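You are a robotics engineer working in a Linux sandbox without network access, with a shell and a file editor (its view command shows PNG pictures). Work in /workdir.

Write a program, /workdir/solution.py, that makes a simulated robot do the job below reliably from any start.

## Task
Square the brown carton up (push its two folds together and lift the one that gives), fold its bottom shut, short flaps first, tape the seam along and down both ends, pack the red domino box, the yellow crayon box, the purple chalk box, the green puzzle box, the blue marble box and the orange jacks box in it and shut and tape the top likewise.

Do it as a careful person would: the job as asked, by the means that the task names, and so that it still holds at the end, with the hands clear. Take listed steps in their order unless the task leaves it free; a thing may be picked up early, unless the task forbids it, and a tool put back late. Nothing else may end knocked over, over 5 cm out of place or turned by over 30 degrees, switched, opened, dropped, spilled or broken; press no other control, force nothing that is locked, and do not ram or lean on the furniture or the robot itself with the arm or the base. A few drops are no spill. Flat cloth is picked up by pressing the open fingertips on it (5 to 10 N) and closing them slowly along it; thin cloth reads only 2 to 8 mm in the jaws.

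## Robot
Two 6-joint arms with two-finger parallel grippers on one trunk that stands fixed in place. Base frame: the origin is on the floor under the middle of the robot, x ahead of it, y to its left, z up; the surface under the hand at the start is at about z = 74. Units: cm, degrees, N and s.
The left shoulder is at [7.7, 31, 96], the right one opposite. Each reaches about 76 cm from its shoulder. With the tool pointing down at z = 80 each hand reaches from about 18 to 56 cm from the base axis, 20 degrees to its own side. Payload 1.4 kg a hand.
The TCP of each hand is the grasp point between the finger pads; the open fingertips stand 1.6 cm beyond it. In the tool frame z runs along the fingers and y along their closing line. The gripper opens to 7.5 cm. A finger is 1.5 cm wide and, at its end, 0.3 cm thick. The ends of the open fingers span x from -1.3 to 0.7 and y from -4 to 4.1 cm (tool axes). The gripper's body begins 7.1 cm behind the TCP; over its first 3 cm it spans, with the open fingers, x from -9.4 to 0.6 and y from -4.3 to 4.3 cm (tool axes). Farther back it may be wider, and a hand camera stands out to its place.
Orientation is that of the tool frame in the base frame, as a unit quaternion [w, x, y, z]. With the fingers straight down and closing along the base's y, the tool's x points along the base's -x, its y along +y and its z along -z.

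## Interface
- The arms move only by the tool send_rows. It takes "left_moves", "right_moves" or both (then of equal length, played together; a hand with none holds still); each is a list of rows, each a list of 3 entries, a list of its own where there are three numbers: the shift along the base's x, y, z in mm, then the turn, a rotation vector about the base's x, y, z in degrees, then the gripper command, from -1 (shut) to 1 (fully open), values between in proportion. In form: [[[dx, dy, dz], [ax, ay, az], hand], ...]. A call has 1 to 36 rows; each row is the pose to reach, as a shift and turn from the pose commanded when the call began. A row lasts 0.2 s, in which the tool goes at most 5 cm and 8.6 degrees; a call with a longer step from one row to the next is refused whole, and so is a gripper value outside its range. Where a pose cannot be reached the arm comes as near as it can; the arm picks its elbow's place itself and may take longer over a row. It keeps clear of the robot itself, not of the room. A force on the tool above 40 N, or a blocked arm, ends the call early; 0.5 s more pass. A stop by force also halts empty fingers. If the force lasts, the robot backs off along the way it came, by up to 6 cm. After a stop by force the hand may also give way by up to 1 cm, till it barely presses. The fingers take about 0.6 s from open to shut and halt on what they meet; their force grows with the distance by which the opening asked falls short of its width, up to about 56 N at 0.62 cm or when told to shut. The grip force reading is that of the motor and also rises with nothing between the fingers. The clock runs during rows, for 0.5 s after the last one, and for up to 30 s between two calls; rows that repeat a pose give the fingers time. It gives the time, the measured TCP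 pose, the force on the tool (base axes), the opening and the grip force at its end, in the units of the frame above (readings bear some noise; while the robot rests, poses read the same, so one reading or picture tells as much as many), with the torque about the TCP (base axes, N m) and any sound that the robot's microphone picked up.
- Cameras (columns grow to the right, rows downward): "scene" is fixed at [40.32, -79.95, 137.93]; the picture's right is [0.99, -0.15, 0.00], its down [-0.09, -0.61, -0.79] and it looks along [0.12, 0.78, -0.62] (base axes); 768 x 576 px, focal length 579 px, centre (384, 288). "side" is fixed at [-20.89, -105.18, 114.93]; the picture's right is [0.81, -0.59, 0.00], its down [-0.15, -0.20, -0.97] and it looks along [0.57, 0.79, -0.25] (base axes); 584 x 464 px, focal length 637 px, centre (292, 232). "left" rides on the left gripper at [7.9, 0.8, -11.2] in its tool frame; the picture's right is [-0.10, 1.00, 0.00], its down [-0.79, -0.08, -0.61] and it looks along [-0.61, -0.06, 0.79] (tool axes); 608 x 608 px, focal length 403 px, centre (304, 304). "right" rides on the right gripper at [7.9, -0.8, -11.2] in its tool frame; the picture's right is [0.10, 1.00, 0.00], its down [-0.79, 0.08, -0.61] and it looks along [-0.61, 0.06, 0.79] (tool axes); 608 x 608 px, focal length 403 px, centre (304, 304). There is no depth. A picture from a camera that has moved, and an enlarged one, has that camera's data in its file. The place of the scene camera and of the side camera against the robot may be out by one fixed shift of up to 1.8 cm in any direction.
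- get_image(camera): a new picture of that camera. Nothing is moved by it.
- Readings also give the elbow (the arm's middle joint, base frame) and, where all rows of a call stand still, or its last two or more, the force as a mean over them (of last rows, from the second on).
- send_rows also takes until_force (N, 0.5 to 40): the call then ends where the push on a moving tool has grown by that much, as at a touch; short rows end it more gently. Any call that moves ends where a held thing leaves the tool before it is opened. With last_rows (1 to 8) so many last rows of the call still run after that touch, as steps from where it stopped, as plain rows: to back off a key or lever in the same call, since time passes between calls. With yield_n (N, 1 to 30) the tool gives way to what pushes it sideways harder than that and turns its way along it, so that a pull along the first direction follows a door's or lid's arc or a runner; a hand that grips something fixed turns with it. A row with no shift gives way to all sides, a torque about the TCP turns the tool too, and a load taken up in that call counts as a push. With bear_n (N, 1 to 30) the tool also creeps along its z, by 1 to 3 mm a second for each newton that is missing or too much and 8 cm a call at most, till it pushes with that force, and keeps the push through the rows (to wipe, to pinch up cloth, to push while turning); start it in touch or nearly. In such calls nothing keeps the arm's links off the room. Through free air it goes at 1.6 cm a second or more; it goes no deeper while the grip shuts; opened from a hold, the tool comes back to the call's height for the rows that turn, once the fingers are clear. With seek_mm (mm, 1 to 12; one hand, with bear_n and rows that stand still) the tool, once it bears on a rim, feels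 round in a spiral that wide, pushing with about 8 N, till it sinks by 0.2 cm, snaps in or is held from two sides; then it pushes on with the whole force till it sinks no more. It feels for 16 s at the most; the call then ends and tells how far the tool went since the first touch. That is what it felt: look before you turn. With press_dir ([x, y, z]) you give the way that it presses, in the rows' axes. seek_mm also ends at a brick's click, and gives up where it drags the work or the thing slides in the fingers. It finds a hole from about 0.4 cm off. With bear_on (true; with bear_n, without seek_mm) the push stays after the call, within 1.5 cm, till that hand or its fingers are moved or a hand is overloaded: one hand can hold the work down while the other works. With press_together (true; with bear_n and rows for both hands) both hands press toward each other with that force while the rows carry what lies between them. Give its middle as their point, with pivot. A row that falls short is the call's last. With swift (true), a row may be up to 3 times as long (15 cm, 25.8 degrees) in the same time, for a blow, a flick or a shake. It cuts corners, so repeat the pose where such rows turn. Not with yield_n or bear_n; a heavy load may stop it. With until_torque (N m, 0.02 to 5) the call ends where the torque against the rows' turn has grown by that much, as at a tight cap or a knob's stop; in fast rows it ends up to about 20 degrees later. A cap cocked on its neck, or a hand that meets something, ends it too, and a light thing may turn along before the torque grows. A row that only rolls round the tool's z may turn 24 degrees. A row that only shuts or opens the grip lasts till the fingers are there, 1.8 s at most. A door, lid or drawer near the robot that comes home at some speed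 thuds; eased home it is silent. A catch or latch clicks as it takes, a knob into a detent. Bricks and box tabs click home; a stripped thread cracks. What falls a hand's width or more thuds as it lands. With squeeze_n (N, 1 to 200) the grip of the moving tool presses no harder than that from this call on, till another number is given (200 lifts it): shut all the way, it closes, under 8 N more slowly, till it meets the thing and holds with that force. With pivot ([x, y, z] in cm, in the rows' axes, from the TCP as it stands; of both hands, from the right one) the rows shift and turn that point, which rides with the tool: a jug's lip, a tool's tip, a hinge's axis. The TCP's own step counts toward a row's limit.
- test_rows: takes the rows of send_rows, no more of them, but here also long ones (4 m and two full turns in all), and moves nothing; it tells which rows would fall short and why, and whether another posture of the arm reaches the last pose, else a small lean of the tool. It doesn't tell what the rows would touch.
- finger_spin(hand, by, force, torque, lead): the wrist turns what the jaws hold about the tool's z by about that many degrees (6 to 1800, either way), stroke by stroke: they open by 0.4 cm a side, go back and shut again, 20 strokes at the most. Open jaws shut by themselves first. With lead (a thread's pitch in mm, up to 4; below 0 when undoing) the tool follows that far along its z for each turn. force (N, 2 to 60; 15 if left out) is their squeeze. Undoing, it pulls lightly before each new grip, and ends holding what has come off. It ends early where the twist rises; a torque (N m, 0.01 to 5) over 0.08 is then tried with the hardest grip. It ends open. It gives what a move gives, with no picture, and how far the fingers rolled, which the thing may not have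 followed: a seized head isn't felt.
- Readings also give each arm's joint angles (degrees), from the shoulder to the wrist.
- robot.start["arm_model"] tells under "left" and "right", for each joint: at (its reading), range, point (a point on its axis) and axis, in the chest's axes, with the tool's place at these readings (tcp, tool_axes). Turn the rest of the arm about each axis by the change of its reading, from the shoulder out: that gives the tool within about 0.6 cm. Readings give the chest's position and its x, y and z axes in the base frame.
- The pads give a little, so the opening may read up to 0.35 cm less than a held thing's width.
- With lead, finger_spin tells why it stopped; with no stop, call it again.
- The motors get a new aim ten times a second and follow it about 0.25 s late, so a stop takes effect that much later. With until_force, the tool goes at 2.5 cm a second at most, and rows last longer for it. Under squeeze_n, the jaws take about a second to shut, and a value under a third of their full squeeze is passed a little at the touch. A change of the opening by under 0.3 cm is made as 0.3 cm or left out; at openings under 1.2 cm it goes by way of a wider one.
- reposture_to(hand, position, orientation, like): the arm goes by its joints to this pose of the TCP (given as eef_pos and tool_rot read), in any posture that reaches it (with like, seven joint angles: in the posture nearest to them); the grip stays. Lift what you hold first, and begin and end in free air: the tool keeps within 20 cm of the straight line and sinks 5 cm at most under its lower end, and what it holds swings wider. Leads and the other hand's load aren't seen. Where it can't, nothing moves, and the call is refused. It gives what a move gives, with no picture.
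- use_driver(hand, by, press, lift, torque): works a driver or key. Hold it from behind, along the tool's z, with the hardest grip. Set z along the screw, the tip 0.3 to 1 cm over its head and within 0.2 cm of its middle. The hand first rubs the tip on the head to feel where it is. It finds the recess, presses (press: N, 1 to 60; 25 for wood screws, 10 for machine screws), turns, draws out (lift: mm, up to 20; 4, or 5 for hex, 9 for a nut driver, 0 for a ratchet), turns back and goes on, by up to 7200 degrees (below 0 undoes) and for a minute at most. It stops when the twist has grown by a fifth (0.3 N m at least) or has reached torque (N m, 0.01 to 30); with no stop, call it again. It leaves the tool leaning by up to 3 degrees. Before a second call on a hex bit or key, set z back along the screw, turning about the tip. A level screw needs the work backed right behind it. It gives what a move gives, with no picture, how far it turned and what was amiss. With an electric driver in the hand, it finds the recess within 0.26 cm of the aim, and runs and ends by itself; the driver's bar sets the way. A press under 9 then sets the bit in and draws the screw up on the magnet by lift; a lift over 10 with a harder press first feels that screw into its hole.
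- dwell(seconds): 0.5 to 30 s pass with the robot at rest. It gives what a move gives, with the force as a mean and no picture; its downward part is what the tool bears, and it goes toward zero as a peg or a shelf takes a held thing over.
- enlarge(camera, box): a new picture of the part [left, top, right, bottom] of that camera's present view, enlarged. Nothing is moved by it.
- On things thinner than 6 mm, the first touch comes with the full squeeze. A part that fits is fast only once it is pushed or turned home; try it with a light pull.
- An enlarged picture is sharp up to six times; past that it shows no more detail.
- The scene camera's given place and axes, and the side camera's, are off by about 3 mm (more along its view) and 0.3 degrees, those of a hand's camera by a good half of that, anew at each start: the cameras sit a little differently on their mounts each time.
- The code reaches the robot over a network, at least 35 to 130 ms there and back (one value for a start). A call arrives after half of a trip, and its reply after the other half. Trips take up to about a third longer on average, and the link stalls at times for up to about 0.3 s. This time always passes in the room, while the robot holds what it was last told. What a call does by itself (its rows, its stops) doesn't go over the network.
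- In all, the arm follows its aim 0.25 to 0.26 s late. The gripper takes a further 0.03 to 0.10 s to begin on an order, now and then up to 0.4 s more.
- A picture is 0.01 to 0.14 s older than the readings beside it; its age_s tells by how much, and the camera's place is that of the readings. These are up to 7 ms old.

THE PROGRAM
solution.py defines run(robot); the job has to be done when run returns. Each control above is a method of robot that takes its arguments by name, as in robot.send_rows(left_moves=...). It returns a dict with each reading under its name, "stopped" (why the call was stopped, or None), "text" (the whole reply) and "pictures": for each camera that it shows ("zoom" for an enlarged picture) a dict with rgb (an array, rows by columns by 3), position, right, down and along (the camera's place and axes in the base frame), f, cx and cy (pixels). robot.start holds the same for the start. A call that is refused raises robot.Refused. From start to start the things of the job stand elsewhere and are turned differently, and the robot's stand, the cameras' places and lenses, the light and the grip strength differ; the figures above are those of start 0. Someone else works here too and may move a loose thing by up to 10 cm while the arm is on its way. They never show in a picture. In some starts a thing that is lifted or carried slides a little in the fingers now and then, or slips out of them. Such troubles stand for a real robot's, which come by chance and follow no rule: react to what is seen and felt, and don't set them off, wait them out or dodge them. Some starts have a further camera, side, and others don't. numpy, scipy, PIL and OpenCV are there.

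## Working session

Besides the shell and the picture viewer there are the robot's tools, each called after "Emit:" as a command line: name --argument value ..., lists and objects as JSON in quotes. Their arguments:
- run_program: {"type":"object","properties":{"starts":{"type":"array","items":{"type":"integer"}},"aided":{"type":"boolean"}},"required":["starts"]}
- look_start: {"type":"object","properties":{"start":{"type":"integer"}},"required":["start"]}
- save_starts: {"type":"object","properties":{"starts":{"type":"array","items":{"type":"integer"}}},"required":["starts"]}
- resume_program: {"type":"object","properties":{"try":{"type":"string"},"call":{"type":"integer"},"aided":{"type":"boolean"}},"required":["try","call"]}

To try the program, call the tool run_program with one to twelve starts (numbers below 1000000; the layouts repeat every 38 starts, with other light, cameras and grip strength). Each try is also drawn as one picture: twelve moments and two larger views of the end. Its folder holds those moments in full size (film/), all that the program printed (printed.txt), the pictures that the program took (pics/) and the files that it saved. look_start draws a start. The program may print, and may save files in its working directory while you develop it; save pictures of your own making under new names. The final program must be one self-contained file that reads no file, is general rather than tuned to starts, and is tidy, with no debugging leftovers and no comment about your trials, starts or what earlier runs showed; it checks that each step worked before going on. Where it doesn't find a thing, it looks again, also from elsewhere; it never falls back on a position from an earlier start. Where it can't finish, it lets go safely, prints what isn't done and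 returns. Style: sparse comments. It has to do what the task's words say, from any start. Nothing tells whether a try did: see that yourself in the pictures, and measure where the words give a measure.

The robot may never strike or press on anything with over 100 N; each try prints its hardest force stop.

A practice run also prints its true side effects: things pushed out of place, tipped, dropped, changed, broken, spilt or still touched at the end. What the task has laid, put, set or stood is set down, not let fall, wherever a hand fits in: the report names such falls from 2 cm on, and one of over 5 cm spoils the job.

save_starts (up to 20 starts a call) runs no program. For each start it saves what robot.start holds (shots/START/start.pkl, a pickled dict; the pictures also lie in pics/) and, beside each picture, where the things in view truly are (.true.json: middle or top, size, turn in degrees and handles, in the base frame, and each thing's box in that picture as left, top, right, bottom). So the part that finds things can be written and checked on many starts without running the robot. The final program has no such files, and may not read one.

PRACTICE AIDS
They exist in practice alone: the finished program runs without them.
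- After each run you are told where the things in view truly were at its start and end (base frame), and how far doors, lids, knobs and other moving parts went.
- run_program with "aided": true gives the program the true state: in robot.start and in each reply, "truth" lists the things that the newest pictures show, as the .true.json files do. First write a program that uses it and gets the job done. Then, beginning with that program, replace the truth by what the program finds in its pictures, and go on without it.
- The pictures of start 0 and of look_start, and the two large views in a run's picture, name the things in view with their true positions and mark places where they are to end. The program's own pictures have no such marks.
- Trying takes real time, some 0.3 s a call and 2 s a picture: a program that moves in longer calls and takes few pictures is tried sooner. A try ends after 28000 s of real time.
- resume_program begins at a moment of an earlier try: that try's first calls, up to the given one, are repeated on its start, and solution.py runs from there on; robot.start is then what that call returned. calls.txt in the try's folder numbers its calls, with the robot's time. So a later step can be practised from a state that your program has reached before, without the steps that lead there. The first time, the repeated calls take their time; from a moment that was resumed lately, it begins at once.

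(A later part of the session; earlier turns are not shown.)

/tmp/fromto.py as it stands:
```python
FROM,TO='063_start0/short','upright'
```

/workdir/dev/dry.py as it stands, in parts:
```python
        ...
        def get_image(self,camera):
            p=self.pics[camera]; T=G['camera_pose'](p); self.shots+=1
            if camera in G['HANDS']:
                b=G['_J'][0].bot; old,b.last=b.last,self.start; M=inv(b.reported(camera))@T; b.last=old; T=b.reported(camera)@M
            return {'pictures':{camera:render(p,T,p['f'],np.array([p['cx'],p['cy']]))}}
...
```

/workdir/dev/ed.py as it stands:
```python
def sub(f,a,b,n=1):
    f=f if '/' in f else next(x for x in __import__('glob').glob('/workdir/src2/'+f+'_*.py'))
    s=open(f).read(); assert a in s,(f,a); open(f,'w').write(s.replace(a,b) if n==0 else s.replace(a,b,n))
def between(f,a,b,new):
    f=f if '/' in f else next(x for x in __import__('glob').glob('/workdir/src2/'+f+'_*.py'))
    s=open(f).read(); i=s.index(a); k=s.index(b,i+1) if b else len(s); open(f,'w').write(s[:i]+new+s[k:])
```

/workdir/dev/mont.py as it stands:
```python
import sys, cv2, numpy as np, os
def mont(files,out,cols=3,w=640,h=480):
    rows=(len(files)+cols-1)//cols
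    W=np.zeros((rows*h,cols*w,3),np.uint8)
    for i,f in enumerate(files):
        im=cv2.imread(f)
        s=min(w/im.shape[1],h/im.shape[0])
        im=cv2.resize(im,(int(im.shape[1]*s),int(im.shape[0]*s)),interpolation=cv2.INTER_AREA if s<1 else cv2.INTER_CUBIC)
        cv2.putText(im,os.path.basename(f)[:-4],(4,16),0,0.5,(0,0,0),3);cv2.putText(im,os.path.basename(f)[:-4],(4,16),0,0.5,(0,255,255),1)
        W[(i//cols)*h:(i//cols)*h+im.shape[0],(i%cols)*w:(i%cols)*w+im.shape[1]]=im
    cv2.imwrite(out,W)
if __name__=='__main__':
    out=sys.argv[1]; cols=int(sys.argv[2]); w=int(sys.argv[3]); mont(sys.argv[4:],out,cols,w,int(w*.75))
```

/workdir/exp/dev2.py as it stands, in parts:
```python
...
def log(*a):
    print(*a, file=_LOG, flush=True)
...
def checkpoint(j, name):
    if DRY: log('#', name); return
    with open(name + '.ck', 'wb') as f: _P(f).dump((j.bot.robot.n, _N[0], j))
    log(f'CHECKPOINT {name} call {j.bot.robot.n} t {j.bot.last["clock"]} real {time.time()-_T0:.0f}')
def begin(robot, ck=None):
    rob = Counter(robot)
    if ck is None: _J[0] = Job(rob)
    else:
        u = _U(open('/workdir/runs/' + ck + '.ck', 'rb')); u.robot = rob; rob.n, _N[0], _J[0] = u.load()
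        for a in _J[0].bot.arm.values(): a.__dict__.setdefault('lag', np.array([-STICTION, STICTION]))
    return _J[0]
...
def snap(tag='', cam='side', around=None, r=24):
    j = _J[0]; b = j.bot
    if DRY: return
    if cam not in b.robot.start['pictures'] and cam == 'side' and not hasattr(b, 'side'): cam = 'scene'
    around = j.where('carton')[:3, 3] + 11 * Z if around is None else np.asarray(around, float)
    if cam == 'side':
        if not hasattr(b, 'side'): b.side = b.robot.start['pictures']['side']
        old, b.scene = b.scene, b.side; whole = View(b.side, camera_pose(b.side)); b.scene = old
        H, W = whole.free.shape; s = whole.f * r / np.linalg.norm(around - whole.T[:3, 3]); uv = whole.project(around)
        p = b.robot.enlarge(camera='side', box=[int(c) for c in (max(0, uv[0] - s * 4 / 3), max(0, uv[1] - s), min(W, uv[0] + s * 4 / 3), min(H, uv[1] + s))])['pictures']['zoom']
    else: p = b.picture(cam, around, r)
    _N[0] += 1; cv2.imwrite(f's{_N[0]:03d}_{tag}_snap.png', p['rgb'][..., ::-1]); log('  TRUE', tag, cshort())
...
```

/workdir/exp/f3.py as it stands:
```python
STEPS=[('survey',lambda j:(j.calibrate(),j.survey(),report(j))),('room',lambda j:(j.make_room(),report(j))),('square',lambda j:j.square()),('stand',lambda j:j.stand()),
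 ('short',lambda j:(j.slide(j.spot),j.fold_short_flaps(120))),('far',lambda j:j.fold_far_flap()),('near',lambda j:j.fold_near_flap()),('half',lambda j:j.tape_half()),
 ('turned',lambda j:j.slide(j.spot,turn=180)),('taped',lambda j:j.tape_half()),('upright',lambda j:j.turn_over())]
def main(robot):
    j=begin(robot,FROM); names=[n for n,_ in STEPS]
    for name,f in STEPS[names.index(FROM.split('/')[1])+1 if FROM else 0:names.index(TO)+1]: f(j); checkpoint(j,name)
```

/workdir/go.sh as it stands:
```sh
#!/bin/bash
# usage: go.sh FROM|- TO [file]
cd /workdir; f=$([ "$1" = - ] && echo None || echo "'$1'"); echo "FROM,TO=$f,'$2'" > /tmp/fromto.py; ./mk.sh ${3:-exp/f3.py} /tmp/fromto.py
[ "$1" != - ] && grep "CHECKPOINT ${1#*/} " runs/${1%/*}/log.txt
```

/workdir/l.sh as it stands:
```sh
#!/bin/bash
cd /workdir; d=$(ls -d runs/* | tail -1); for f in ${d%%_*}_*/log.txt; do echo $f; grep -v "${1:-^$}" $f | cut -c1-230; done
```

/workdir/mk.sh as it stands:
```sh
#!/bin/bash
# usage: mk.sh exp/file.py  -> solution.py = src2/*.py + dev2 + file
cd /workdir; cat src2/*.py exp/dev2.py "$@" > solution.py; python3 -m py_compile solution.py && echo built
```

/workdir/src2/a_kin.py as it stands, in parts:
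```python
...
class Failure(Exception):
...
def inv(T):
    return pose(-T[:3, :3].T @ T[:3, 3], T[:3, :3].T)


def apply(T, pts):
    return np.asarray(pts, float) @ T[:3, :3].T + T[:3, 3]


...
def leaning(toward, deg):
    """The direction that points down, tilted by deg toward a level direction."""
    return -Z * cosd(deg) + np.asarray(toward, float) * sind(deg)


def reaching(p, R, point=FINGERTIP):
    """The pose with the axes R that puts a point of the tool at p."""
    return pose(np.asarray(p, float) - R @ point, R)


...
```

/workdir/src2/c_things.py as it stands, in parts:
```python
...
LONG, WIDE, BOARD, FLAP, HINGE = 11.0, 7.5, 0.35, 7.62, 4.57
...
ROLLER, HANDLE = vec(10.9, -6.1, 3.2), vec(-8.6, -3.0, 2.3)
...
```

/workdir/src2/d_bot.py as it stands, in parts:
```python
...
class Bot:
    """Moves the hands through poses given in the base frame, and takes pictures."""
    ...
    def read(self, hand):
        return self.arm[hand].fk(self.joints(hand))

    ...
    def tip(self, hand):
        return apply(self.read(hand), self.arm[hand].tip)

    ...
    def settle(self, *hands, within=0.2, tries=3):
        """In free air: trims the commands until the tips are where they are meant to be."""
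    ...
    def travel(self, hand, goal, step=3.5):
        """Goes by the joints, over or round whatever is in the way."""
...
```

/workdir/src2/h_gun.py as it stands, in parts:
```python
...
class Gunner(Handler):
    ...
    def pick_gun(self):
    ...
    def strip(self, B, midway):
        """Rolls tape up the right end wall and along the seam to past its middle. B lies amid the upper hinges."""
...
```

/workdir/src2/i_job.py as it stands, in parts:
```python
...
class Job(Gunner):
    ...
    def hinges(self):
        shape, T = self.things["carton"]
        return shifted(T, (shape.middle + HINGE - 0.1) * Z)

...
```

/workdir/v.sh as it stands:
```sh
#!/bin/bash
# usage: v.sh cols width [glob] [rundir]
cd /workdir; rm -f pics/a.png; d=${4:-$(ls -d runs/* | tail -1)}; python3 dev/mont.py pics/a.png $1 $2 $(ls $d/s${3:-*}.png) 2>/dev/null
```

View /workdir/pics/a.png

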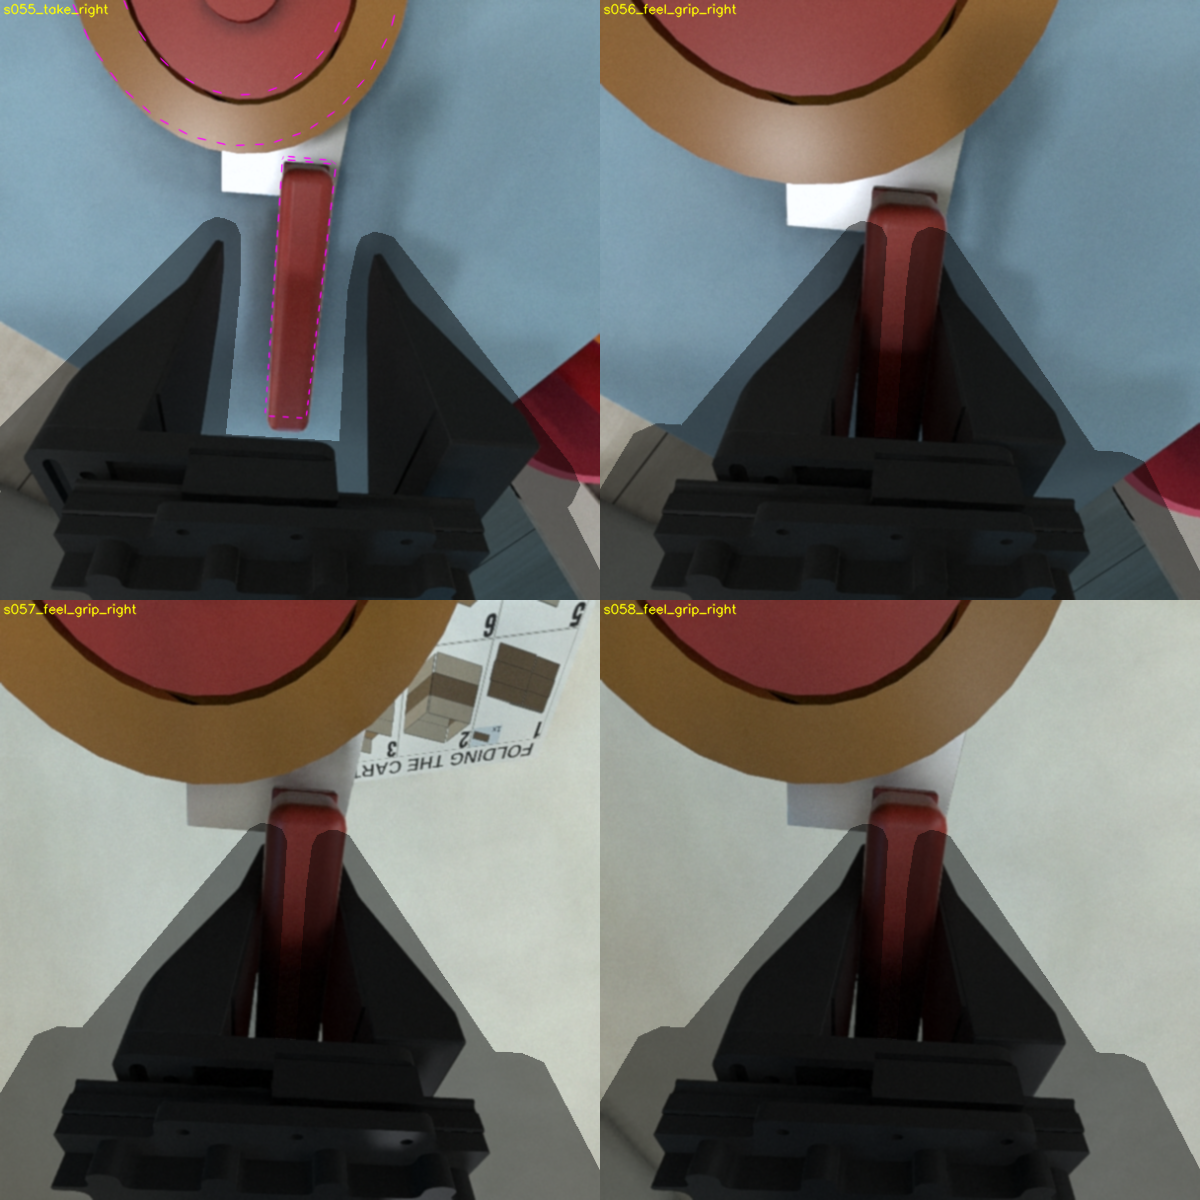

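```bash
cd /workdir; grep -lw "rip\|snap" runs/*/log.txt runs/*/trace.txt 2>/dev/null | tr '\n' ' '; echo; grep -w -B14 -A12 "rip" runs/044_start8/log.txt | cut -c1-200 | head -80
```

```text
runs/042_start8/log.txt runs/043_start8/log.txt runs/044_start8/log.txt runs/045_start8/log.txt 
touch to 8.5,2.2 f 0.0,0.0 -> [ 8.2 -0.3  2.4] y 0.0  
touch to 8.5,1.8 f 0.0,0.0 -> [ 8.2 -0.2  2.1] y 0.0  
touch to 8.5,1.4 f 0.0,0.0 -> [ 8.2 -0.1  1.8] y 0.0  
touch to 8.5,1.0 f 0.0,0.0 -> [8.2 0.1 1.7] y 0.0  
lift to 8.5,4.0 f 0.0,0.0 -> [8.2 0.7 3.9] y 0.0  
on to 12.0,-6.0 f -1.0,0.0 -> [11.5 -0.2 -5.8] y 0.1  
on to 11.5,-6.0 f -2.0,0.0 -> [11.4 -0.  -5.9] y 0.1  
up to 11.4,-5.2 f -2.0,0.0 -> [11.4 -0.1 -5.7] y 0.2  
up to 11.4,-4.4 f -2.5,0.0 -> [11.3 -0.1 -5. ] y 0.2  
up to 11.3,-3.6 f -3.0,0.0 -> [11.3  0.  -4.3] y 0.2  
up to 11.3,-2.8 f -3.5,0.0 -> [11.2  0.  -3.5] y 0.2 rip 
up to 11.2,-2.0 f -4.0,0.0 -> [11.2 -0.  -2.6] y 0.2  
up to 11.2,-1.2 f -5.0,0.0 -> [11.1 -0.1 -2.1] y 0.2  
  TRUE wall [35.8, -13.4, 86.1] yaw -89.0 tilt 90 wall 91.1 bbf=90.3 fbf=87.1 ftf=-3.8 lbf=90.0 rbf=90.0
corner0 to 11.1,0.5 f -5.0,-0.0 -> [10.5  0.5  0.7] y -0.0 rip 
corner25 to 11.0,1.0 f -4.1,-1.9 -> [10.4  0.1  1. ] y -0.1  
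corner50 to 10.6,1.4 f -2.6,-3.1 -> [10.6 -0.5  0.5] y 0.2  
corner70 to 10.3,1.6 f -1.4,-3.8 -> [11.2 -1.  -0.9] y 0.9  
corner90 to 9.9,1.7 f -0.0,-5.0 -> [11.3 -1.5 -2.3] y 1.8  
top to 9.0,-2.3 f 0.0,-3.0 -> [11.3 -0.7 -5.7] y 2.2 snap 
top to 8.0,-5.7 f 0.0,-4.0 -> [11.2 -0.9 -9.4] y 2.7  
top to 7.0,-9.4 f 0.0,-5.0 -> [ 11.   -1.8 -14.2] y 3.8  
top to 6.0,-14.2 f 0.0,-6.0 -> [ 10.8   3.1 -16. ] y 2.0  
top to 5.0,-16.0 f 0.0,-7.0 -> [ 10.8   3.6 -16.1] y -0.2  
top to 3.5,-16.1 f 0.0,-8.0 -> [ 10.8   1.5 -16.1] y -1.1  
  TRUE top [35.8, -13.3, 86.1] yaw -89.0 tilt 90 wall 91.1 bbf=90.3 fbf=87.2 lbf=90.0 rbf=90.0
left off to 3.5,-16.1 f 0.0,-8.0 -> [  6.1  -0.1 -16. ] y -1.0  ([34.8, -8.5, 86.1], -88.0, 90) 87.2 89.8
```

```bash
cd /workdir; sed -n 296,336p runs/065_start0/calls.txt | cut -c1-250; cat runs/065_start0/printed.txt | tail -20 | cut -c1-400
```

```text
296 455.4 s send_rows
297 456.5 s send_rows
298 458.7 s send_rows
299 460.2 s send_rows
300 461.3 s dwell
301 461.3 s get_image
302 469.0 s send_rows
303 470.0 s dwell
304 470.1 s get_image
305 471.9 s send_rows
306 472.8 s send_rows
307 473.8 s send_rows
308 474.9 s send_rows
309 476.5 s send_rows
310 477.5 s send_rows
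311 478.4 s send_rows
312 479.8 s send_rows
313 481.1 s send_rows
314 482.3 s send_rows
315 483.5 s send_rows
316 484.7 s send_rows
317 485.7 s send_rows
318 487.1 s send_rows
319 488.4 s send_rows
320 489.8 s send_rows
321 490.9 s send_rows
322 492.3 s send_rows
323 493.9 s send_rows
324 495.3 s send_rows
325 496.3 s send_rows
326 497.4 s send_rows
327 498.8 s send_rows
328 500.2 s send_rows
329 501.5 s send_rows
330 503.3 s send_rows
331 504.9 s send_rows
332 506.2 s send_rows
333 507.6 s send_rows
334 508.6 s dwell
335 508.7 s get_image
336 515.9 s send_rows
```

```bash
cd /workdir; cut -c1-200 runs/045_start8/log.txt | tail -50; cat exp/x1.py; ls runs/045_start8 | head -40
```

```text
on to 11.5,-5.9 f -3.0,0.0 -> [11.3  0.1 -5.6] y -0.1  
up to 11.3,-5.9 f -5.0,1.0 -> [11.   0.3 -5.1] y -0.2  
up to 11.0,-3.9 f -5.0,1.0 -> [11.   0.2 -3.7] y -0.3 rip 
up to 11.0,-1.9 f -5.0,1.0 -> [11.   0.2 -1.8] y -0.5 rip 
up to 11.0,-0.4 f -5.0,1.0 -> [10.9  0.3  0.2] y -0.6  
edge to 10.6,0.8 f -5.0,0.0 -> [ 6.1 -1.6  1.8] y 0.3 rip 
over to 10.1,1.8 f -1.0,0.0 -> [8.5 0.2 1.7] y 0.2  
over to 8.9,1.8 f 0.0,0.0 -> [8.8 0.5 2. ] y -0.1  
press to 8.9,1.6 f -1.5,-5.0 -> [ 8.6 -0.5  1.5] y 0.2  
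top to 7.5,1.6 f -2.0,-7.0 -> [ 6.4 -0.6  1.4] y 0.5 rip 
top to 5.5,1.4 f -2.0,-7.0 -> [ 4.1 -0.1  1.4] y 0.6 rip 
top to 4.0,1.4 f -2.0,-7.0 -> [2.6 0.3 1.4] y 0.4  
top to 2.0,1.4 f -2.0,-7.0 -> [0.7 0.2 1.6] y 0.3 rip ([35.9, -13.3, 86.1], -89.0, 90) 88.1 90.3
top to 0.0,1.6 f -2.0,-7.0 -> [-0.8 -0.4  1.6] y 0.6  
top to -2.0,1.6 f -2.0,-7.0 -> [-3.4 -0.1  1.6] y 0.7 rip 
tilt40 to -2.0,1.6 f 0.0,-5.0 -> [-2.3  0.6  1.8] y 0.3  
tilt48 to -2.0,1.6 f 0.0,-5.0 -> [-1.6  1.3  3.1] y -0.5  
tilt54 to -2.0,1.6 f 0.0,-5.0 -> [-1.3  1.4  4.2] y -1.3  
tilt60 to -2.0,1.6 f 0.0,-5.0 -> [-0.9  1.5  5.5] y -2.0  
tilt66 to -2.0,1.6 f 0.0,-5.0 -> [-0.2  1.6  6.7] y -2.0  
lift to -2.0,4.6 f 0.0,0.0 -> [-0.3  0.6  7.1] y -2.0  
away to 8.0,10.6 f 0.0,0.0 -> [ 8.1 -1.5 10.3] y -2.0 snap 
  TRUE strip [36.0, -13.3, 86.1] yaw -89.0 tilt 90 wall 91.1 bbf=90.3 fbf=88.2 ftf=-5.4 lbf=90.0 rbf=90.0
  GUN [41.9, -62.5, 76.9] -117.0 0
CHECKPOINT laid call 311
  turn 25.0 [ 43.14 -14.74  90.61] -105 [-3.41 -2.43  2.07] [ 1.78 -0.03 -0.14]
  turn 50.0 [ 42.04 -14.22  90.68] -137 [-3.45  1.97 -5.63] [ 0.46  0.02 -0.19]
  turn 75.0 [ 39.7  -13.18  90.67] -148 [-2.95  1.97 -5.8 ] [ 0.55  0.05 -0.09]
  turn 100.0 [ 38.87 -11.92  90.67] -172 [-2.59  1.98 -6.24] [ 0.54 -0.07  0.01]
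  TRUE t1 [37.3, -4.4, 86.1] yaw -172.0 tilt 90 wall 91.1 bbf=90.3 fbf=88.1 ftf=-5.8 lbf=90.0 ltf=1.4 rbf=90.0
  turn 120.0 [ 39.27 -12.67  90.68] -172 [-0.    0.14 -0.29] [ 0.14  0.33 -0.15]
  turn 140.0 [ 39.27 -12.67  90.68] -172 [ 0.05  0.08 -0.23] [ 0.07  0.35 -0.17]
  turn 160.0 [ 39.28 -12.67  90.68] -172 [-0.03 -0.03 -0.18] [-0.02  0.25 -0.1 ]
  turn 180.0 [ 39.28 -12.67  90.68] -172 [ 0.25 -0.02 -0.05] [0.17 0.03 0.03]
  TRUE t2 [38.0, -5.1, 86.1] yaw -172.0 tilt 90 wall 91.1 bbf=90.3 fbf=88.1 ftf=-5.8 lbf=90.0 rbf=90.0
CHECKPOINT turned call 356
def main(robot):
    j=begin(robot,FROM); watch2('set_on_end'); j.stand(); checkpoint(j,'stand')
calls.txt
film
film.png
laid.ck
log.txt
pics
printed.txt
s006_strip_side.pkl
s006_strip_side.png
s007_t1_scene.pkl
s007_t1_scene.png
s008_t2_scene.pkl
s008_t2_scene.png
solution.py
turned.ck
```

```bash
cd /workdir; cat > exp/x1.py <<'E'
def main(robot):
    j=begin(robot,FROM); b=j.bot
    j.pick_gun(); checkpoint(j,'gun')
    old=Bot.move; k=[0]
    def move(self,*a,**o):
        old(self,*a,**o)
        if sys._getframe(1).f_code.co_name=='go':
            k[0]+=1
            log(k[0],apply(inv(j.hinges()),b.tip('right')).round(1),b.last['right_contact_force'],b.last['right_wrist_torque'],repr(b.heard))
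            if k[0] in (3,6,11,13): snap(f'g{k[0]}','side',b.tip('right')+3*Z,11); snap(f'g{k[0]}','scene',b.tip('right')+3*Z,11)
            if k[0]==6: log(b.last['text'])
            if k[0]==13: raise Failure('enough')
    Bot.move=move
    j.strip(j.hinges(),lambda: None)
E
./go.sh 065_start0/near half exp/x1.py
```

```text
built
CHECKPOINT near call 286 t 439.5 real 79
```

Emit:
resume_program --try "065_start0" --call 286 --aided true

```text
start 0: the program ran to its end; ended at 489 s after 42 calls; force stops 0; side effects: post carton back bottom is still touched; post carton front bottom is still touched; post gun is still touched; picture: runs/066_start0/film.png
truly, at the start (base frame, cm): brown carton middle [49.4, -17.4, 74.2], turned -98.0 degrees; red domino box middle [37.5, 9.6, 75.7], turned -49.0 degrees; brown carton inside top [45.4, -16.8, 81.8], turned -98.0 degrees; yellow crayon box middle [51.6, 4.5, 75.1], turned -126.0 degrees; purple chalk box middle [56.7, 30.0, 75.3], turned 27.0 degrees; green puzzle box middle [37.5, 21.0, 75.8], turned -34.0 degrees; blue marble box middle [53.7, 18.2, 75.8], turned -5.0 degrees; orange jacks box middle [64.0, 5.9, 75.5], turned -16.0 degrees; brown carton left bottom flap middle [41.9, -12.7, 74.8], turned to 0.0 degrees (shut 90.0, open 0.0); brown carton front bottom flap middle [41.1, -16.2, 74.2], turned to 0.0 degrees (shut 90.0, open 0.0); brown carton left wall middle [49.9, -13.9, 74.8], turned to 2.0 degrees (shut 90.0, open 0.0); brown carton back bottom flap middle [38.9, -31.0, 75.1], turned to 0.0 degrees (shut 90.0, open 0.0); brown carton right bottom flap middle [38.8, -34.5, 74.4], turned to -0.0 degrees (shut 90.0, open 0.0); brown carton back wall middle [47.2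, -32.2, 75.1], turned to 178.0 degrees (shut 90.0, open 0.0); brown carton left top flap middle [57.8, -15.0, 74.8], turned to 0.0 degrees (shut 90.0, open 0.0); pink gift tray middle [50.0, 62.8, 76.5], turned -90.0 degrees
truly, at the end (base frame, cm): brown carton middle [35.1, -13.4, 86.1], turned -88.0 degrees; red domino box middle [37.5, 9.6, 75.7], turned -49.0 degrees; yellow crayon box middle [42.1, 32.0, 75.1], turned 162.0 degrees; purple chalk box middle [56.7, 30.0, 75.3], turned 27.0 degrees; green puzzle box middle [37.5, 21.0, 75.8], turned -34.0 degrees; blue marble box middle [53.7, 18.1, 75.8], turned -5.0 degrees; orange jacks box middle [64.0, 5.9, 75.5], turned -16.0 degrees; brown carton left bottom flap middle [42.4, -6.2, 90.3], turned to 90.0 degrees (shut 90.0, open 0.0); brown carton front bottom flap middle [38.9, -13.3, 90.7], turned to 90.3 degrees (shut 90.0, open 0.0); brown carton back bottom flap middle [46.6, -13.7, 90.7], turned to 90.3 degrees (shut 90.0, open 0.0); red tape gun middle [41.9, -31.3, 105.3], turned 126.0 degrees; brown carton left wall middle [42.5, -2.3, 86.1], turned to 87.4 degrees (shut 90.0, open 0.0); brown carton back wall middle [50.4, -13.6, 86.1], turned to 92.6 degrees (shut 90.0, open 0.0); brown carton right bottom flap middle [43.1, -20.9, 90.3], turned to 90.0 degrees (shut 90.0, open 0.0); brown carton right wall middle [43.0, -24.7, 86.1], turned to 87.4 degrees (shut 90.0, open 0.0); brown carton front top flap middle [35.3, -13.4, 77.8], turned to 4.0 degrees (shut 90.0, open 0.0)
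truly, parts that move: brown carton left bottom flap turns from 90 (shut) to 0 (open) degrees: 0 at the start, 0 to 90 on the way, 90 at the end; brown carton front bottom flap turns from 90 (shut) to 0 (open) degrees: 0 at the start, -2 to 90.3 on the way, 90.3 at the end; brown carton left wall turns from 90 (shut) to 0 (open) degrees: 2 at the start, 2 to 90 on the way, 87.4 at the end; brown carton back bottom flap turns from 90 (shut) to 0 (open) degrees: 0 at the start, 0 to 90.3 on the way, 90.3 at the end; brown carton right bottom flap turns from 90 (shut) to 0 (open) degrees: -0 at the start, -0 to 92.5 on the way, 90 at the end; brown carton back wall turns from 90 (shut) to 0 (open) degrees: 178 at the start, 90 to 178 on the way, 92.6 at the end; brown carton left top flap turns from 90 (shut) to 0 (open) degrees: 0 at the start, 0 to 0 on the way, -0 at the end; brown carton right wall turns from 90 (shut) to 0 (open) degrees: 88.2 at the start, 87.4 to 90 on the way, 87.4 at the end
```

```bash
cd /workdir; ./l.sh; ./v.sh 4 480 '*_g*snap'
```

```text
runs/066_start0/log.txt
CHECKPOINT gun call 300 t 460.3 real 98
1 [15.3  0.7 -6.2] [3.6, -2.8, -1.9] [0.08, 0.04, 0.01] ''
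2 [12.5  0.4 -5.8] [3.4, -2.5, -2.8] [-0.13, -0.06, 0.11] ''
3 [12.3  0.3 -5.7] [4.8, -4.6, -2.9] [-0.49, -0.14, 0.13] ''
  TRUE g3 [34.8, -13.4, 86.1] yaw -88.0 tilt 90 wall 87.4 bbf=90 fbf=90 ftf=6 lbf=90 rbf=90
  TRUE g3 [34.8, -13.4, 86.1] yaw -88.0 tilt 90 wall 87.4 bbf=90 fbf=90 ftf=6 lbf=90 rbf=90
4 [12.2  0.3 -5.5] [4.1, -6.9, -3.1] [-0.93, -0.08, 0.16] ''
5 [12.2 -0.3 -4.8] [-0.6, -6.4, -8.3] [-0.92, -0.27, 0.13] ''
6 [12.2 -0.5 -3.3] [0.1, -7.2, -7.9] [-1.0, -0.21, 0.16] ''
  TRUE g6 [34.8, -13.4, 86.1] yaw -88.0 tilt 90 wall 87.4 bbf=90 fbf=90 ftf=6 lbf=90 rbf=90
  TRUE g6 [34.8, -13.4, 86.1] yaw -88.0 tilt 90 wall 87.4 bbf=90 fbf=90 ftf=6 lbf=90 rbf=90
clock: 480.1
left_eef_pos: [41.98, -9.77, 92.8]
left_tool_rot: [0.241, 0.627, 0.697, -0.252]
left_contact_force: [-1.2, 0.7, 13.0]
left_wrist_torque: [-0.03, -0.13, -0.07]
left_gripper_width: 3.56
left_grasp_force: 0.1
left_joint angles: [41.8, 41.2, 0.0, 65.3, 42.7, 61.7, -34.3]
left_elbow: [20.5, 17.11, 115.91]
right_eef_pos: [43.85, -32.46, 104.45]
right_tool_rot: [0.534, 0.083, 0.834, 0.114]
right_contact_force: [0.1, -7.2, -7.9]
right_wrist_torque: [-1.0, -0.21, 0.16]
right_gripper_width: 2.18
right_grasp_force: 56.0
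right_joint angles: [-12.2, -19.1, 0.0, 129.3, 4.8, 73.1, 10.1]
right_elbow: [-0.49, -28.61, 120.91]
right joints allow a turn about the tool's z of: [100.0, -130.0]
chest position: [-0.01, -0.02, 96.0]
chest axes: [[1.0, 0.0, 0.0002], [0.0, 1.0, 0.0001], [-0.0002, -0.0001, 1.0]]
7 [12.1 -0.3 -1.7] [-4.7, -6.6, -8.8] [-1.01, -0.17, 0.22] ''
8 [12.2 -0.4 -0.8] [-4.1, -4.8, -7.9] [-0.81, -0.11, 0.18] ''
9 [11.5  0.2  1. ] [-3.1, -0.6, -6.6] [-0.14, -0.05, 0.03] ''
10 [11.2  0.2  1.2] [-0.3, -3.2, -5.3] [-0.07, -0.04, 0.12] ''
11 [11.2 -0.   1. ] [3.4, -2.2, 1.8] [0.07, -0.15, 0.03] ''
  TRUE g11 [34.8, -13.4, 86.1] yaw -89.0 tilt 90 wall 87.4 bbf=90 fbf=90 ftf=6 lbf=90 rbf=90
  TRUE g11 [34.8, -13.4, 86.1] yaw -89.0 tilt 90 wall 87.4 bbf=90 fbf=90 ftf=6 lbf=90 rbf=90
12 [11.   0.2  1. ] [0.5, -7.3, 7.8] [-0.38, 0.52, 0.29] ''
13 [10.9  0.5  1. ] [-0.5, -8.6, 8.5] [-0.69, 0.54, 0.27] ''
  TRUE g13 [35.1, -13.4, 86.1] yaw -88.0 tilt 90 wall 87.4 bbf=90 fbf=90 ftf=4 lbf=90 rbf=90
  TRUE g13 [35.1, -13.4, 86.1] yaw -88.0 tilt 90 wall 87.4 bbf=90 fbf=90 ftf=4 lbf=90 rbf=90
  !! FAIL strip:1588>go:1564 enough
ABORT Failure('enough') [('main', 2088), ('strip', 1588), ('go', 1564), ('move', 2086)]
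  TRUE abort [35.1, -13.4, 86.1] yaw -88.0 tilt 90 wall 87.4 bbf=90 fbf=90 ftf=4 lbf=90 rbf=90
```

View /workdir/pics/a.png

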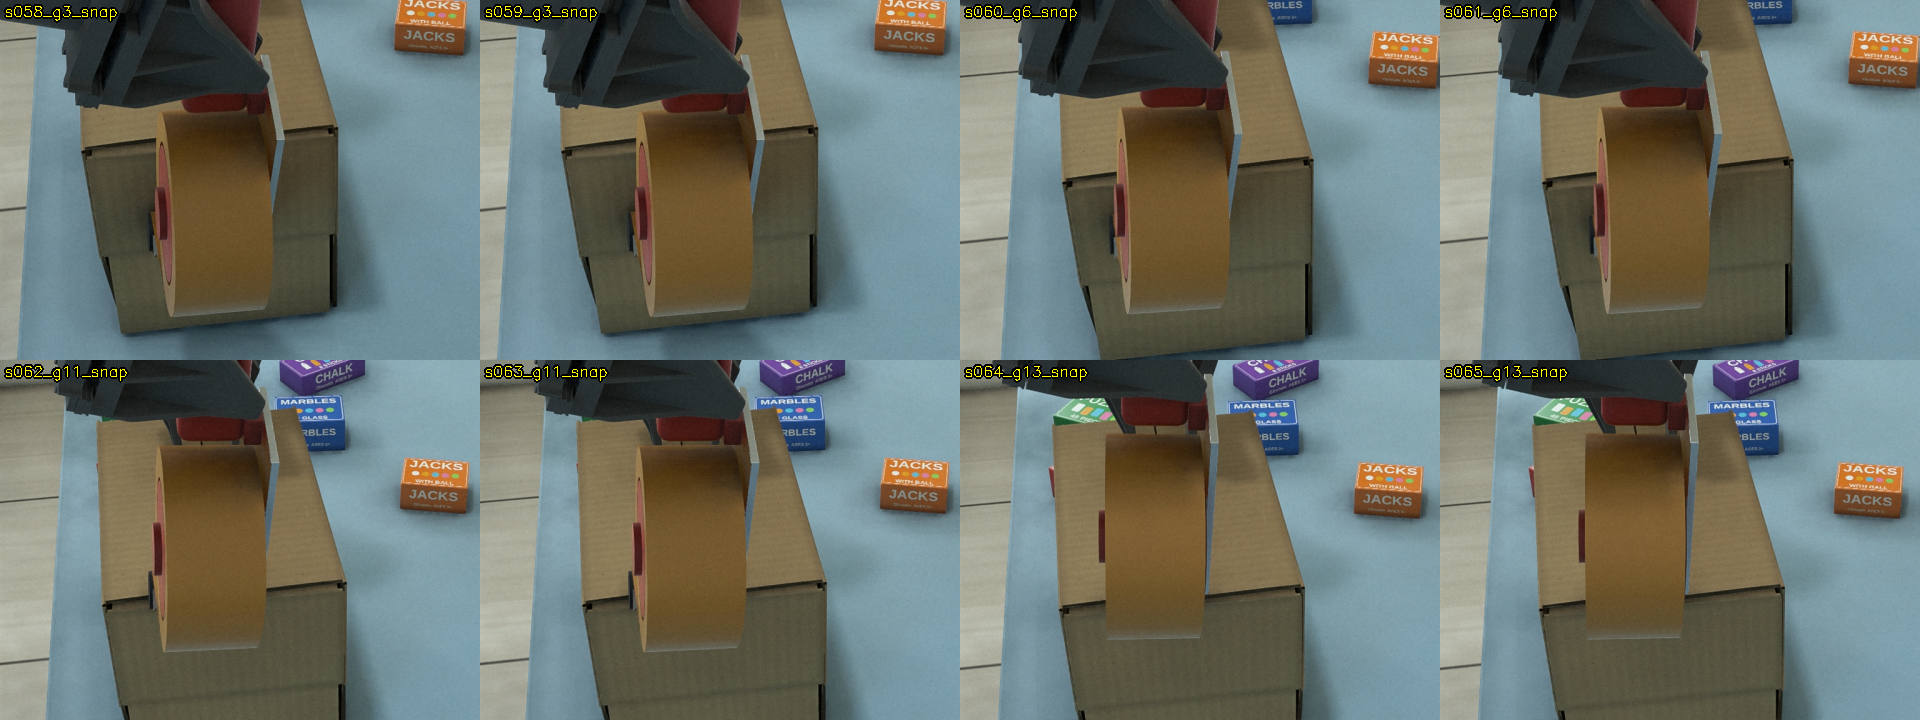

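```bash
cd /workdir; python3 - <<'E'
exec(open('dev/ed.py').read())
sub('/workdir/exp/dev2.py',"""    if cam not in b.robot.start['pictures'] and cam == 'side' and not hasattr(b, 'side'): cam = 'scene'
""","""    if cam == 'side' and not hasattr(b, 'side'):
        try: b.side = b.robot.get_image(camera='side')['pictures']['side']
        except Exception: b.side = None
    if cam == 'side' and b.side is None: cam = 'scene'
""")
sub('/workdir/exp/dev2.py',"        if not hasattr(b, 'side'): b.side = b.robot.start['pictures']['side']\n","")
E
cat > exp/x1.py <<'E'
def main(robot):
    j=begin(robot,FROM); bot=b=j.bot; B=j.hinges(); arm, u = bot.arm["right"], B[:3, 0]; aside=0.0
    def roller_at(x, z, tilt):
        down, axle = leaning(-u, tilt), np.cross(u, Z)
        R = np.column_stack([down, np.cross(axle, down), axle])
        return reaching(apply(B, (x, aside, z)), R, ROLLER) @ arm.grip
    def go(x, z, tilt=12, push=(0, 0), step=0.6, rows=2, steer=0.6):
        nonlocal aside
        b.heard=''
        bot.move(right=roller_at(x, z, tilt), push={"right": push[0] * u + push[1] * Z}, step=step, turn=4, rows=rows)
        at = apply(inv(B), bot.tip("right")); aside = np.clip(aside - steer * at[1], -2, 2)
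        log((x,z,tilt,push),at.round(1),b.last['right_contact_force'],repr(b.heard))
        return at
    wall = LONG + BOARD + 1.2
    bot.travel("right", roller_at(wall + 5, -6, 12), step=2.5)
    go(wall + 2.5, -6, steer=0); bot.settle("right"); snap('a','side',b.tip('right')+3*Z,10)
    at = go(wall, -6, push=(-1, 0)); at = go(at[0], -6, push=(-3, 0)); snap('b','side',b.tip('right')+3*Z,10)
    for z,f in ((-6,5),(-5,7),(-4,8),(-3,9),(-2,10)): at = go(at[0], z, push=(-f, 1))
    snap('c','side',b.tip('right')+3*Z,10)
    go(at[0],-2); go(at[0]+1,2.5); go(9,2.5); at=go(9,1.4,push=(0,-5)); snap('d','side',b.tip('right')+3*Z,10)
    for x,f,t in ((8,8,12),(7,11,12),(6,14,12),(5,14,20),(4,14,5)): at=go(x,at[2],t,push=(-1,-f))
    snap('e','side',b.tip('right')+3*Z,10)
    go(at[0],at[2]); go(at[0]+3,6); snap('f','side',b.tip('right'),10)
E
./go.sh 066_start0/gun half exp/x1.py
```

```text
built
CHECKPOINT gun call 300 t 460.3 real 98
```

Emit:
resume_program --try "066_start0" --call 300 --aided true

```text
start 0: the program ran to its end; ended at 512 s after 31 calls; force stops 0; side effects: post carton back bottom is still touched; post carton front bottom is still touched; post gun is still touched; picture: runs/067_start0/film.png
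truly, at the start (base frame, cm): brown carton middle [49.4, -17.4, 74.2], turned -98.0 degrees; red domino box middle [37.5, 9.6, 75.7], turned -49.0 degrees; brown carton inside top [45.4, -16.8, 81.8], turned -98.0 degrees; yellow crayon box middle [51.6, 4.5, 75.1], turned -126.0 degrees; purple chalk box middle [56.7, 30.0, 75.3], turned 27.0 degrees; green puzzle box middle [37.5, 21.0, 75.8], turned -34.0 degrees; blue marble box middle [53.7, 18.2, 75.8], turned -5.0 degrees; orange jacks box middle [64.0, 5.9, 75.5], turned -16.0 degrees; brown carton left bottom flap middle [41.9, -12.7, 74.8], turned to 0.0 degrees (shut 90.0, open 0.0); brown carton front bottom flap middle [41.1, -16.2, 74.2], turned to 0.0 degrees (shut 90.0, open 0.0); brown carton left wall middle [49.9, -13.9, 74.8], turned to 2.0 degrees (shut 90.0, open 0.0); brown carton back bottom flap middle [38.9, -31.0, 75.1], turned to 0.0 degrees (shut 90.0, open 0.0); brown carton right bottom flap middle [38.8, -34.5, 74.4], turned to -0.0 degrees (shut 90.0, open 0.0); brown carton back wall middle [47.2, -32.2, 75.1], turned to 178.0 degrees (shut 90.0, open 0.0); brown carton left top flap middle [57.8, -15.0, 74.8], turned to 0.0 degrees (shut 90.0, open 0.0); pink gift tray middle [50.0, 62.8, 76.5], turned -90.0 degrees
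truly, at the end (base frame, cm): brown carton middle [34.9, -10.4, 86.1], turned -94.0 degrees; red domino box middle [37.5, 9.6, 75.7], turned -49.0 degrees; brown carton inside top [42.5, -10.9, 90.1], turned -94.0 degrees; yellow crayon box middle [42.1, 32.0, 75.1], turned 162.0 degrees; purple chalk box middle [56.7, 30.0, 75.3], turned 27.0 degrees; green puzzle box middle [37.5, 21.0, 75.8], turned -34.0 degrees; blue marble box middle [53.7, 18.1, 75.8], turned -5.0 degrees; orange jacks box middle [64.0, 5.9, 75.5], turned -16.0 degrees; brown carton left bottom flap middle [42.8, -3.9, 90.3], turned to 90.0 degrees (shut 90.0, open 0.0); brown carton front bottom flap middle [38.7, -10.7, 90.7], turned to 89.5 degrees (shut 90.0, open 0.0); brown carton back bottom flap middle [46.3, -11.8, 90.7], turned to 90.3 degrees (shut 90.0, open 0.0); red tape gun middle [38.3, -33.5, 111.4], turned 170.0 degrees; brown carton left wall middle [43.2, -0.1, 86.1], turned to 87.4 degrees (shut 90.0, open 0.0); brown carton back wall middle [50.1, -12.1, 86.1], turned to 92.6 degrees (shut 90.0, open 0.0); brown carton right bottom flap middle [42.2, -18.6, 90.3], turned to 90.0 degrees (shut 90.0, open 0.0); brown carton right wall middle [41.8, -22.4, 86.1], turned to 87.4 degrees (shut 90.0, open 0.0)
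truly, parts that move: brown carton left bottom flap turns from 90 (shut) to 0 (open) degrees: 0 at the start, 0 to 90 on the way, 90 at the end; brown carton front bottom flap turns from 90 (shut) to 0 (open) degrees: 0 at the start, 0 to 89.8 on the way, 89.5 at the end; brown carton left wall turns from 90 (shut) to 0 (open) degrees: 2 at the start, 2 to 87.4 on the way, 87.4 at the end; brown carton back bottom flap turns from 90 (shut) to 0 (open) degrees: 0 at the start, 0 to 90.3 on the way, 90.3 at the end; brown carton right bottom flap turns from 90 (shut) to 0 (open) degrees: -0 at the start, -0 to 90 on the way, 90 at the end; brown carton back wall turns from 90 (shut) to 0 (open) degrees: 178 at the start, 92.6 to 178 on the way, 92.6 at the end; brown carton left top flap turns from 90 (shut) to 0 (open) degrees: 0 at the start, 0 to 0 on the way, -0 at the end; brown carton right wall turns from 90 (shut) to 0 (open) degrees: 87.4 at the start, 87.4 to 87.4 on the way, 87.4 at the end
```

```bash
cd /workdir; ./l.sh TRUE; ./v.sh 3 620 '*snap'
```

```text
runs/067_start0/log.txt
(15.049999999999999, -6, 12, (0, 0)) [15.3  0.6 -6.2] [4.4, -2.6, -2.2] ''
(12.549999999999999, -6, 12, (-1, 0)) [12.5  0.4 -5.7] [5.1, -2.9, -2.8] ''
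(np.float64(12.46913083938232), -6, 12, (-3, 0)) [12.4  0.3 -5.6] [4.2, -5.3, -4.2] ''
(np.float64(12.373159357179542), -6, 12, (-5, 1)) [12.2  0.2 -5.5] [3.5, -6.4, -2.7] ''
(np.float64(12.210045597042605), -5, 12, (-7, 1)) [12.1  0.1 -4.9] [2.5, -9.5, -5.5] ''
(np.float64(12.061762091108612), -4, 12, (-8, 1)) [11.2 -0.7 -4.6] [-0.2, -8.7, -8.2] ''
(np.float64(11.241873084820725), -3, 12, (-9, 1)) [ 9.9 -1.3 -4.2] [-5.5, -8.9, -8.8] ''
(np.float64(9.946572390843851), -2, 12, (-10, 1)) [ 9.  -1.3 -3.7] [-5.9, -9.4, -9.1] ''
(np.float64(8.97545440874799), -2, 12, (0, 0)) [10.  -0.4 -3.9] [-4.8, -2.4, -7.4] ''
(np.float64(9.97545440874799), 2.5, 12, (0, 0)) [9.8 1.  1.6] [-3.6, 1.8, -8.3] ''
(9, 2.5, 12, (0, 0)) [9.2 0.9 2.2] [1.1, -0.5, -4.2] ''
(9, 1.4, 12, (0, -5)) [ 9.9 -2.4 -1.4] [2.0, -0.3, -2.3] ''
(8, np.float64(-1.4133207619608896), 12, (-1, -8)) [ 9.4 -5.2 -6.9] [-0.2, -1.2, -1.1] ''
(7, np.float64(-6.87349462642446), 12, (-1, -11)) [  8.8  -7.8 -13.9] [0.1, -1.7, -1.0] ''
(6, np.float64(-13.876826577103344), 12, (-1, -14)) [  8.7  -2.2 -17.8] [0.0, -3.7, 7.0] ''
(5, np.float64(-17.755048672447742), 20, (-1, -14)) [  7.9   2.  -19.9] [2.7, -2.0, 8.5] ''
(4, np.float64(-19.92342407942796), 5, (-1, -14)) [  9.2   2.4 -20.4] [5.2, -9.4, 6.1] ''
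(np.float64(9.240322365085554), np.float64(-20.354257193447907), 12, (0, 0)) [  9.   -0.1 -20.7] [1.1, -0.3, -1.3] ''
(np.float64(12.240322365085554), 6, 12, (0, 0)) [11.7 -0.6  5.7] [-3.2, 1.3, -8.2] ''
```

View /workdir/pics/a.png

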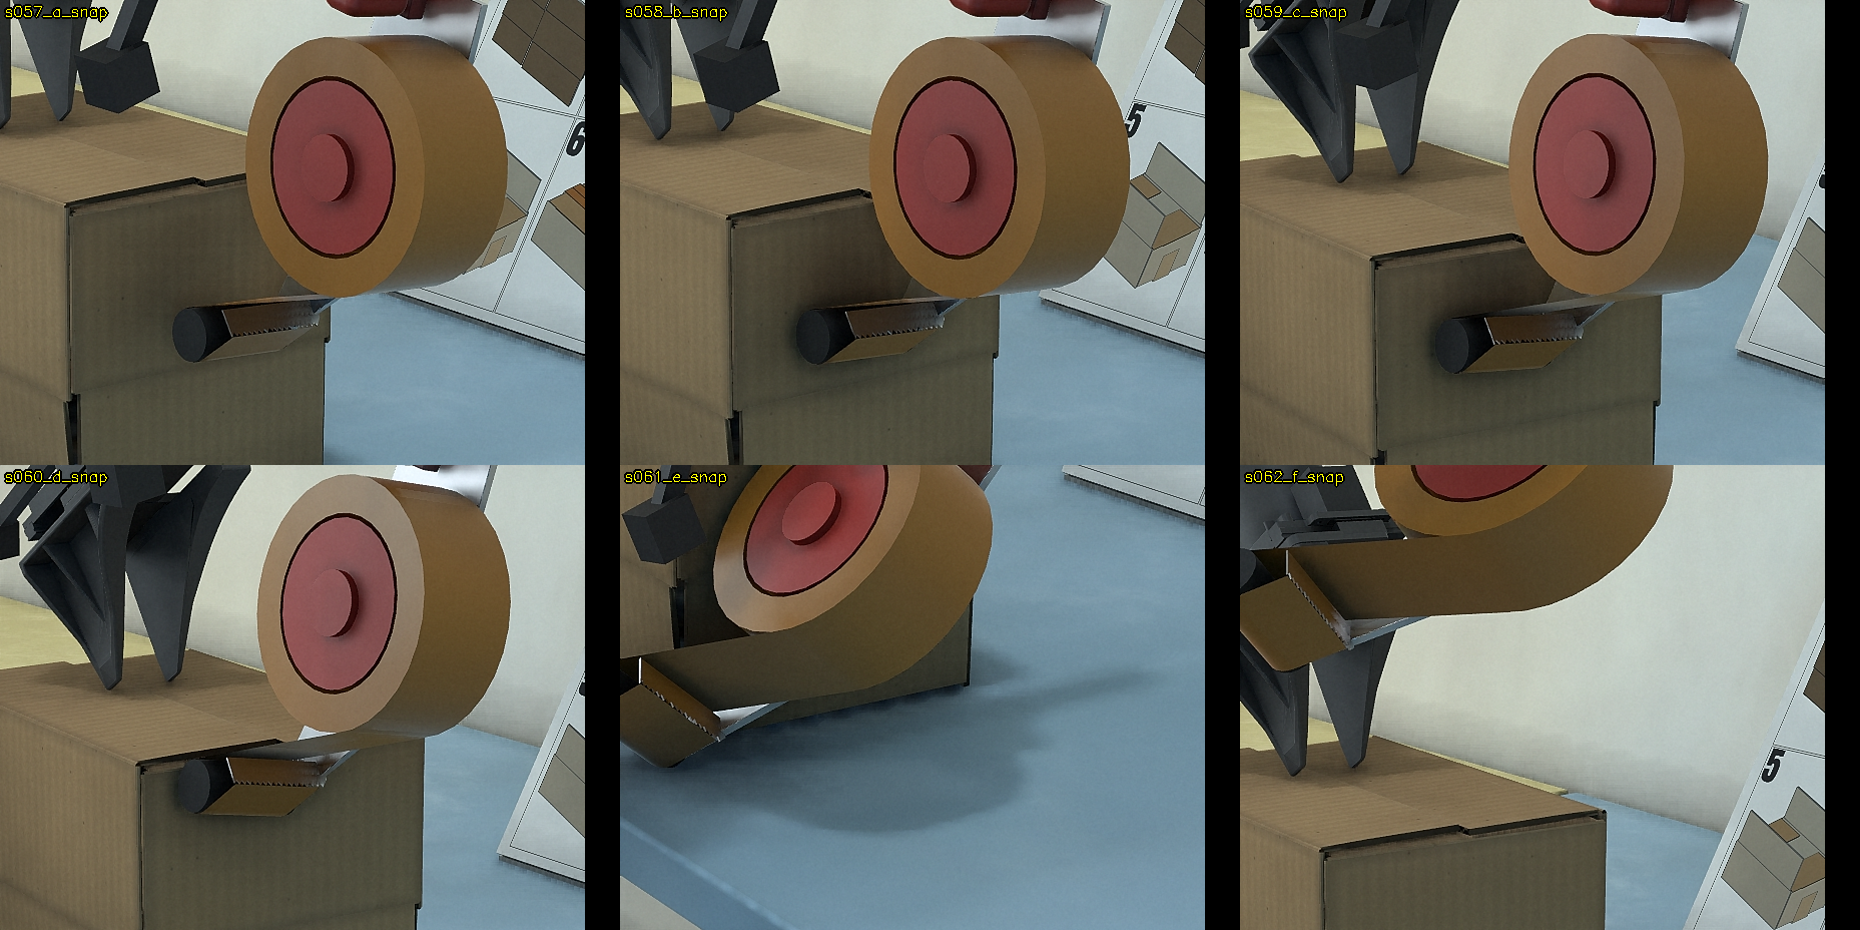

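```bash
cd /workdir; ls runs/04[2-5]_start8/s*.png; python3 dev/mont.py pics/a.png 3 620 $(ls runs/04[2-4]_start8/s*side.png | head -9)
```

```text
runs/042_start8/s006_near_side.png
runs/042_start8/s007_on_side.png
runs/042_start8/s008_up_side.png
runs/042_start8/s009_top_side.png
runs/043_start8/s006_abort_side.png
runs/044_start8/s006_wall_side.png
runs/044_start8/s007_top_side.png
runs/044_start8/s008_off_side.png
runs/044_start8/s009_run_side.png
runs/044_start8/s010_run_scene.png
runs/045_start8/s006_strip_side.png
runs/045_start8/s007_t1_scene.png
runs/045_start8/s008_t2_scene.png
```

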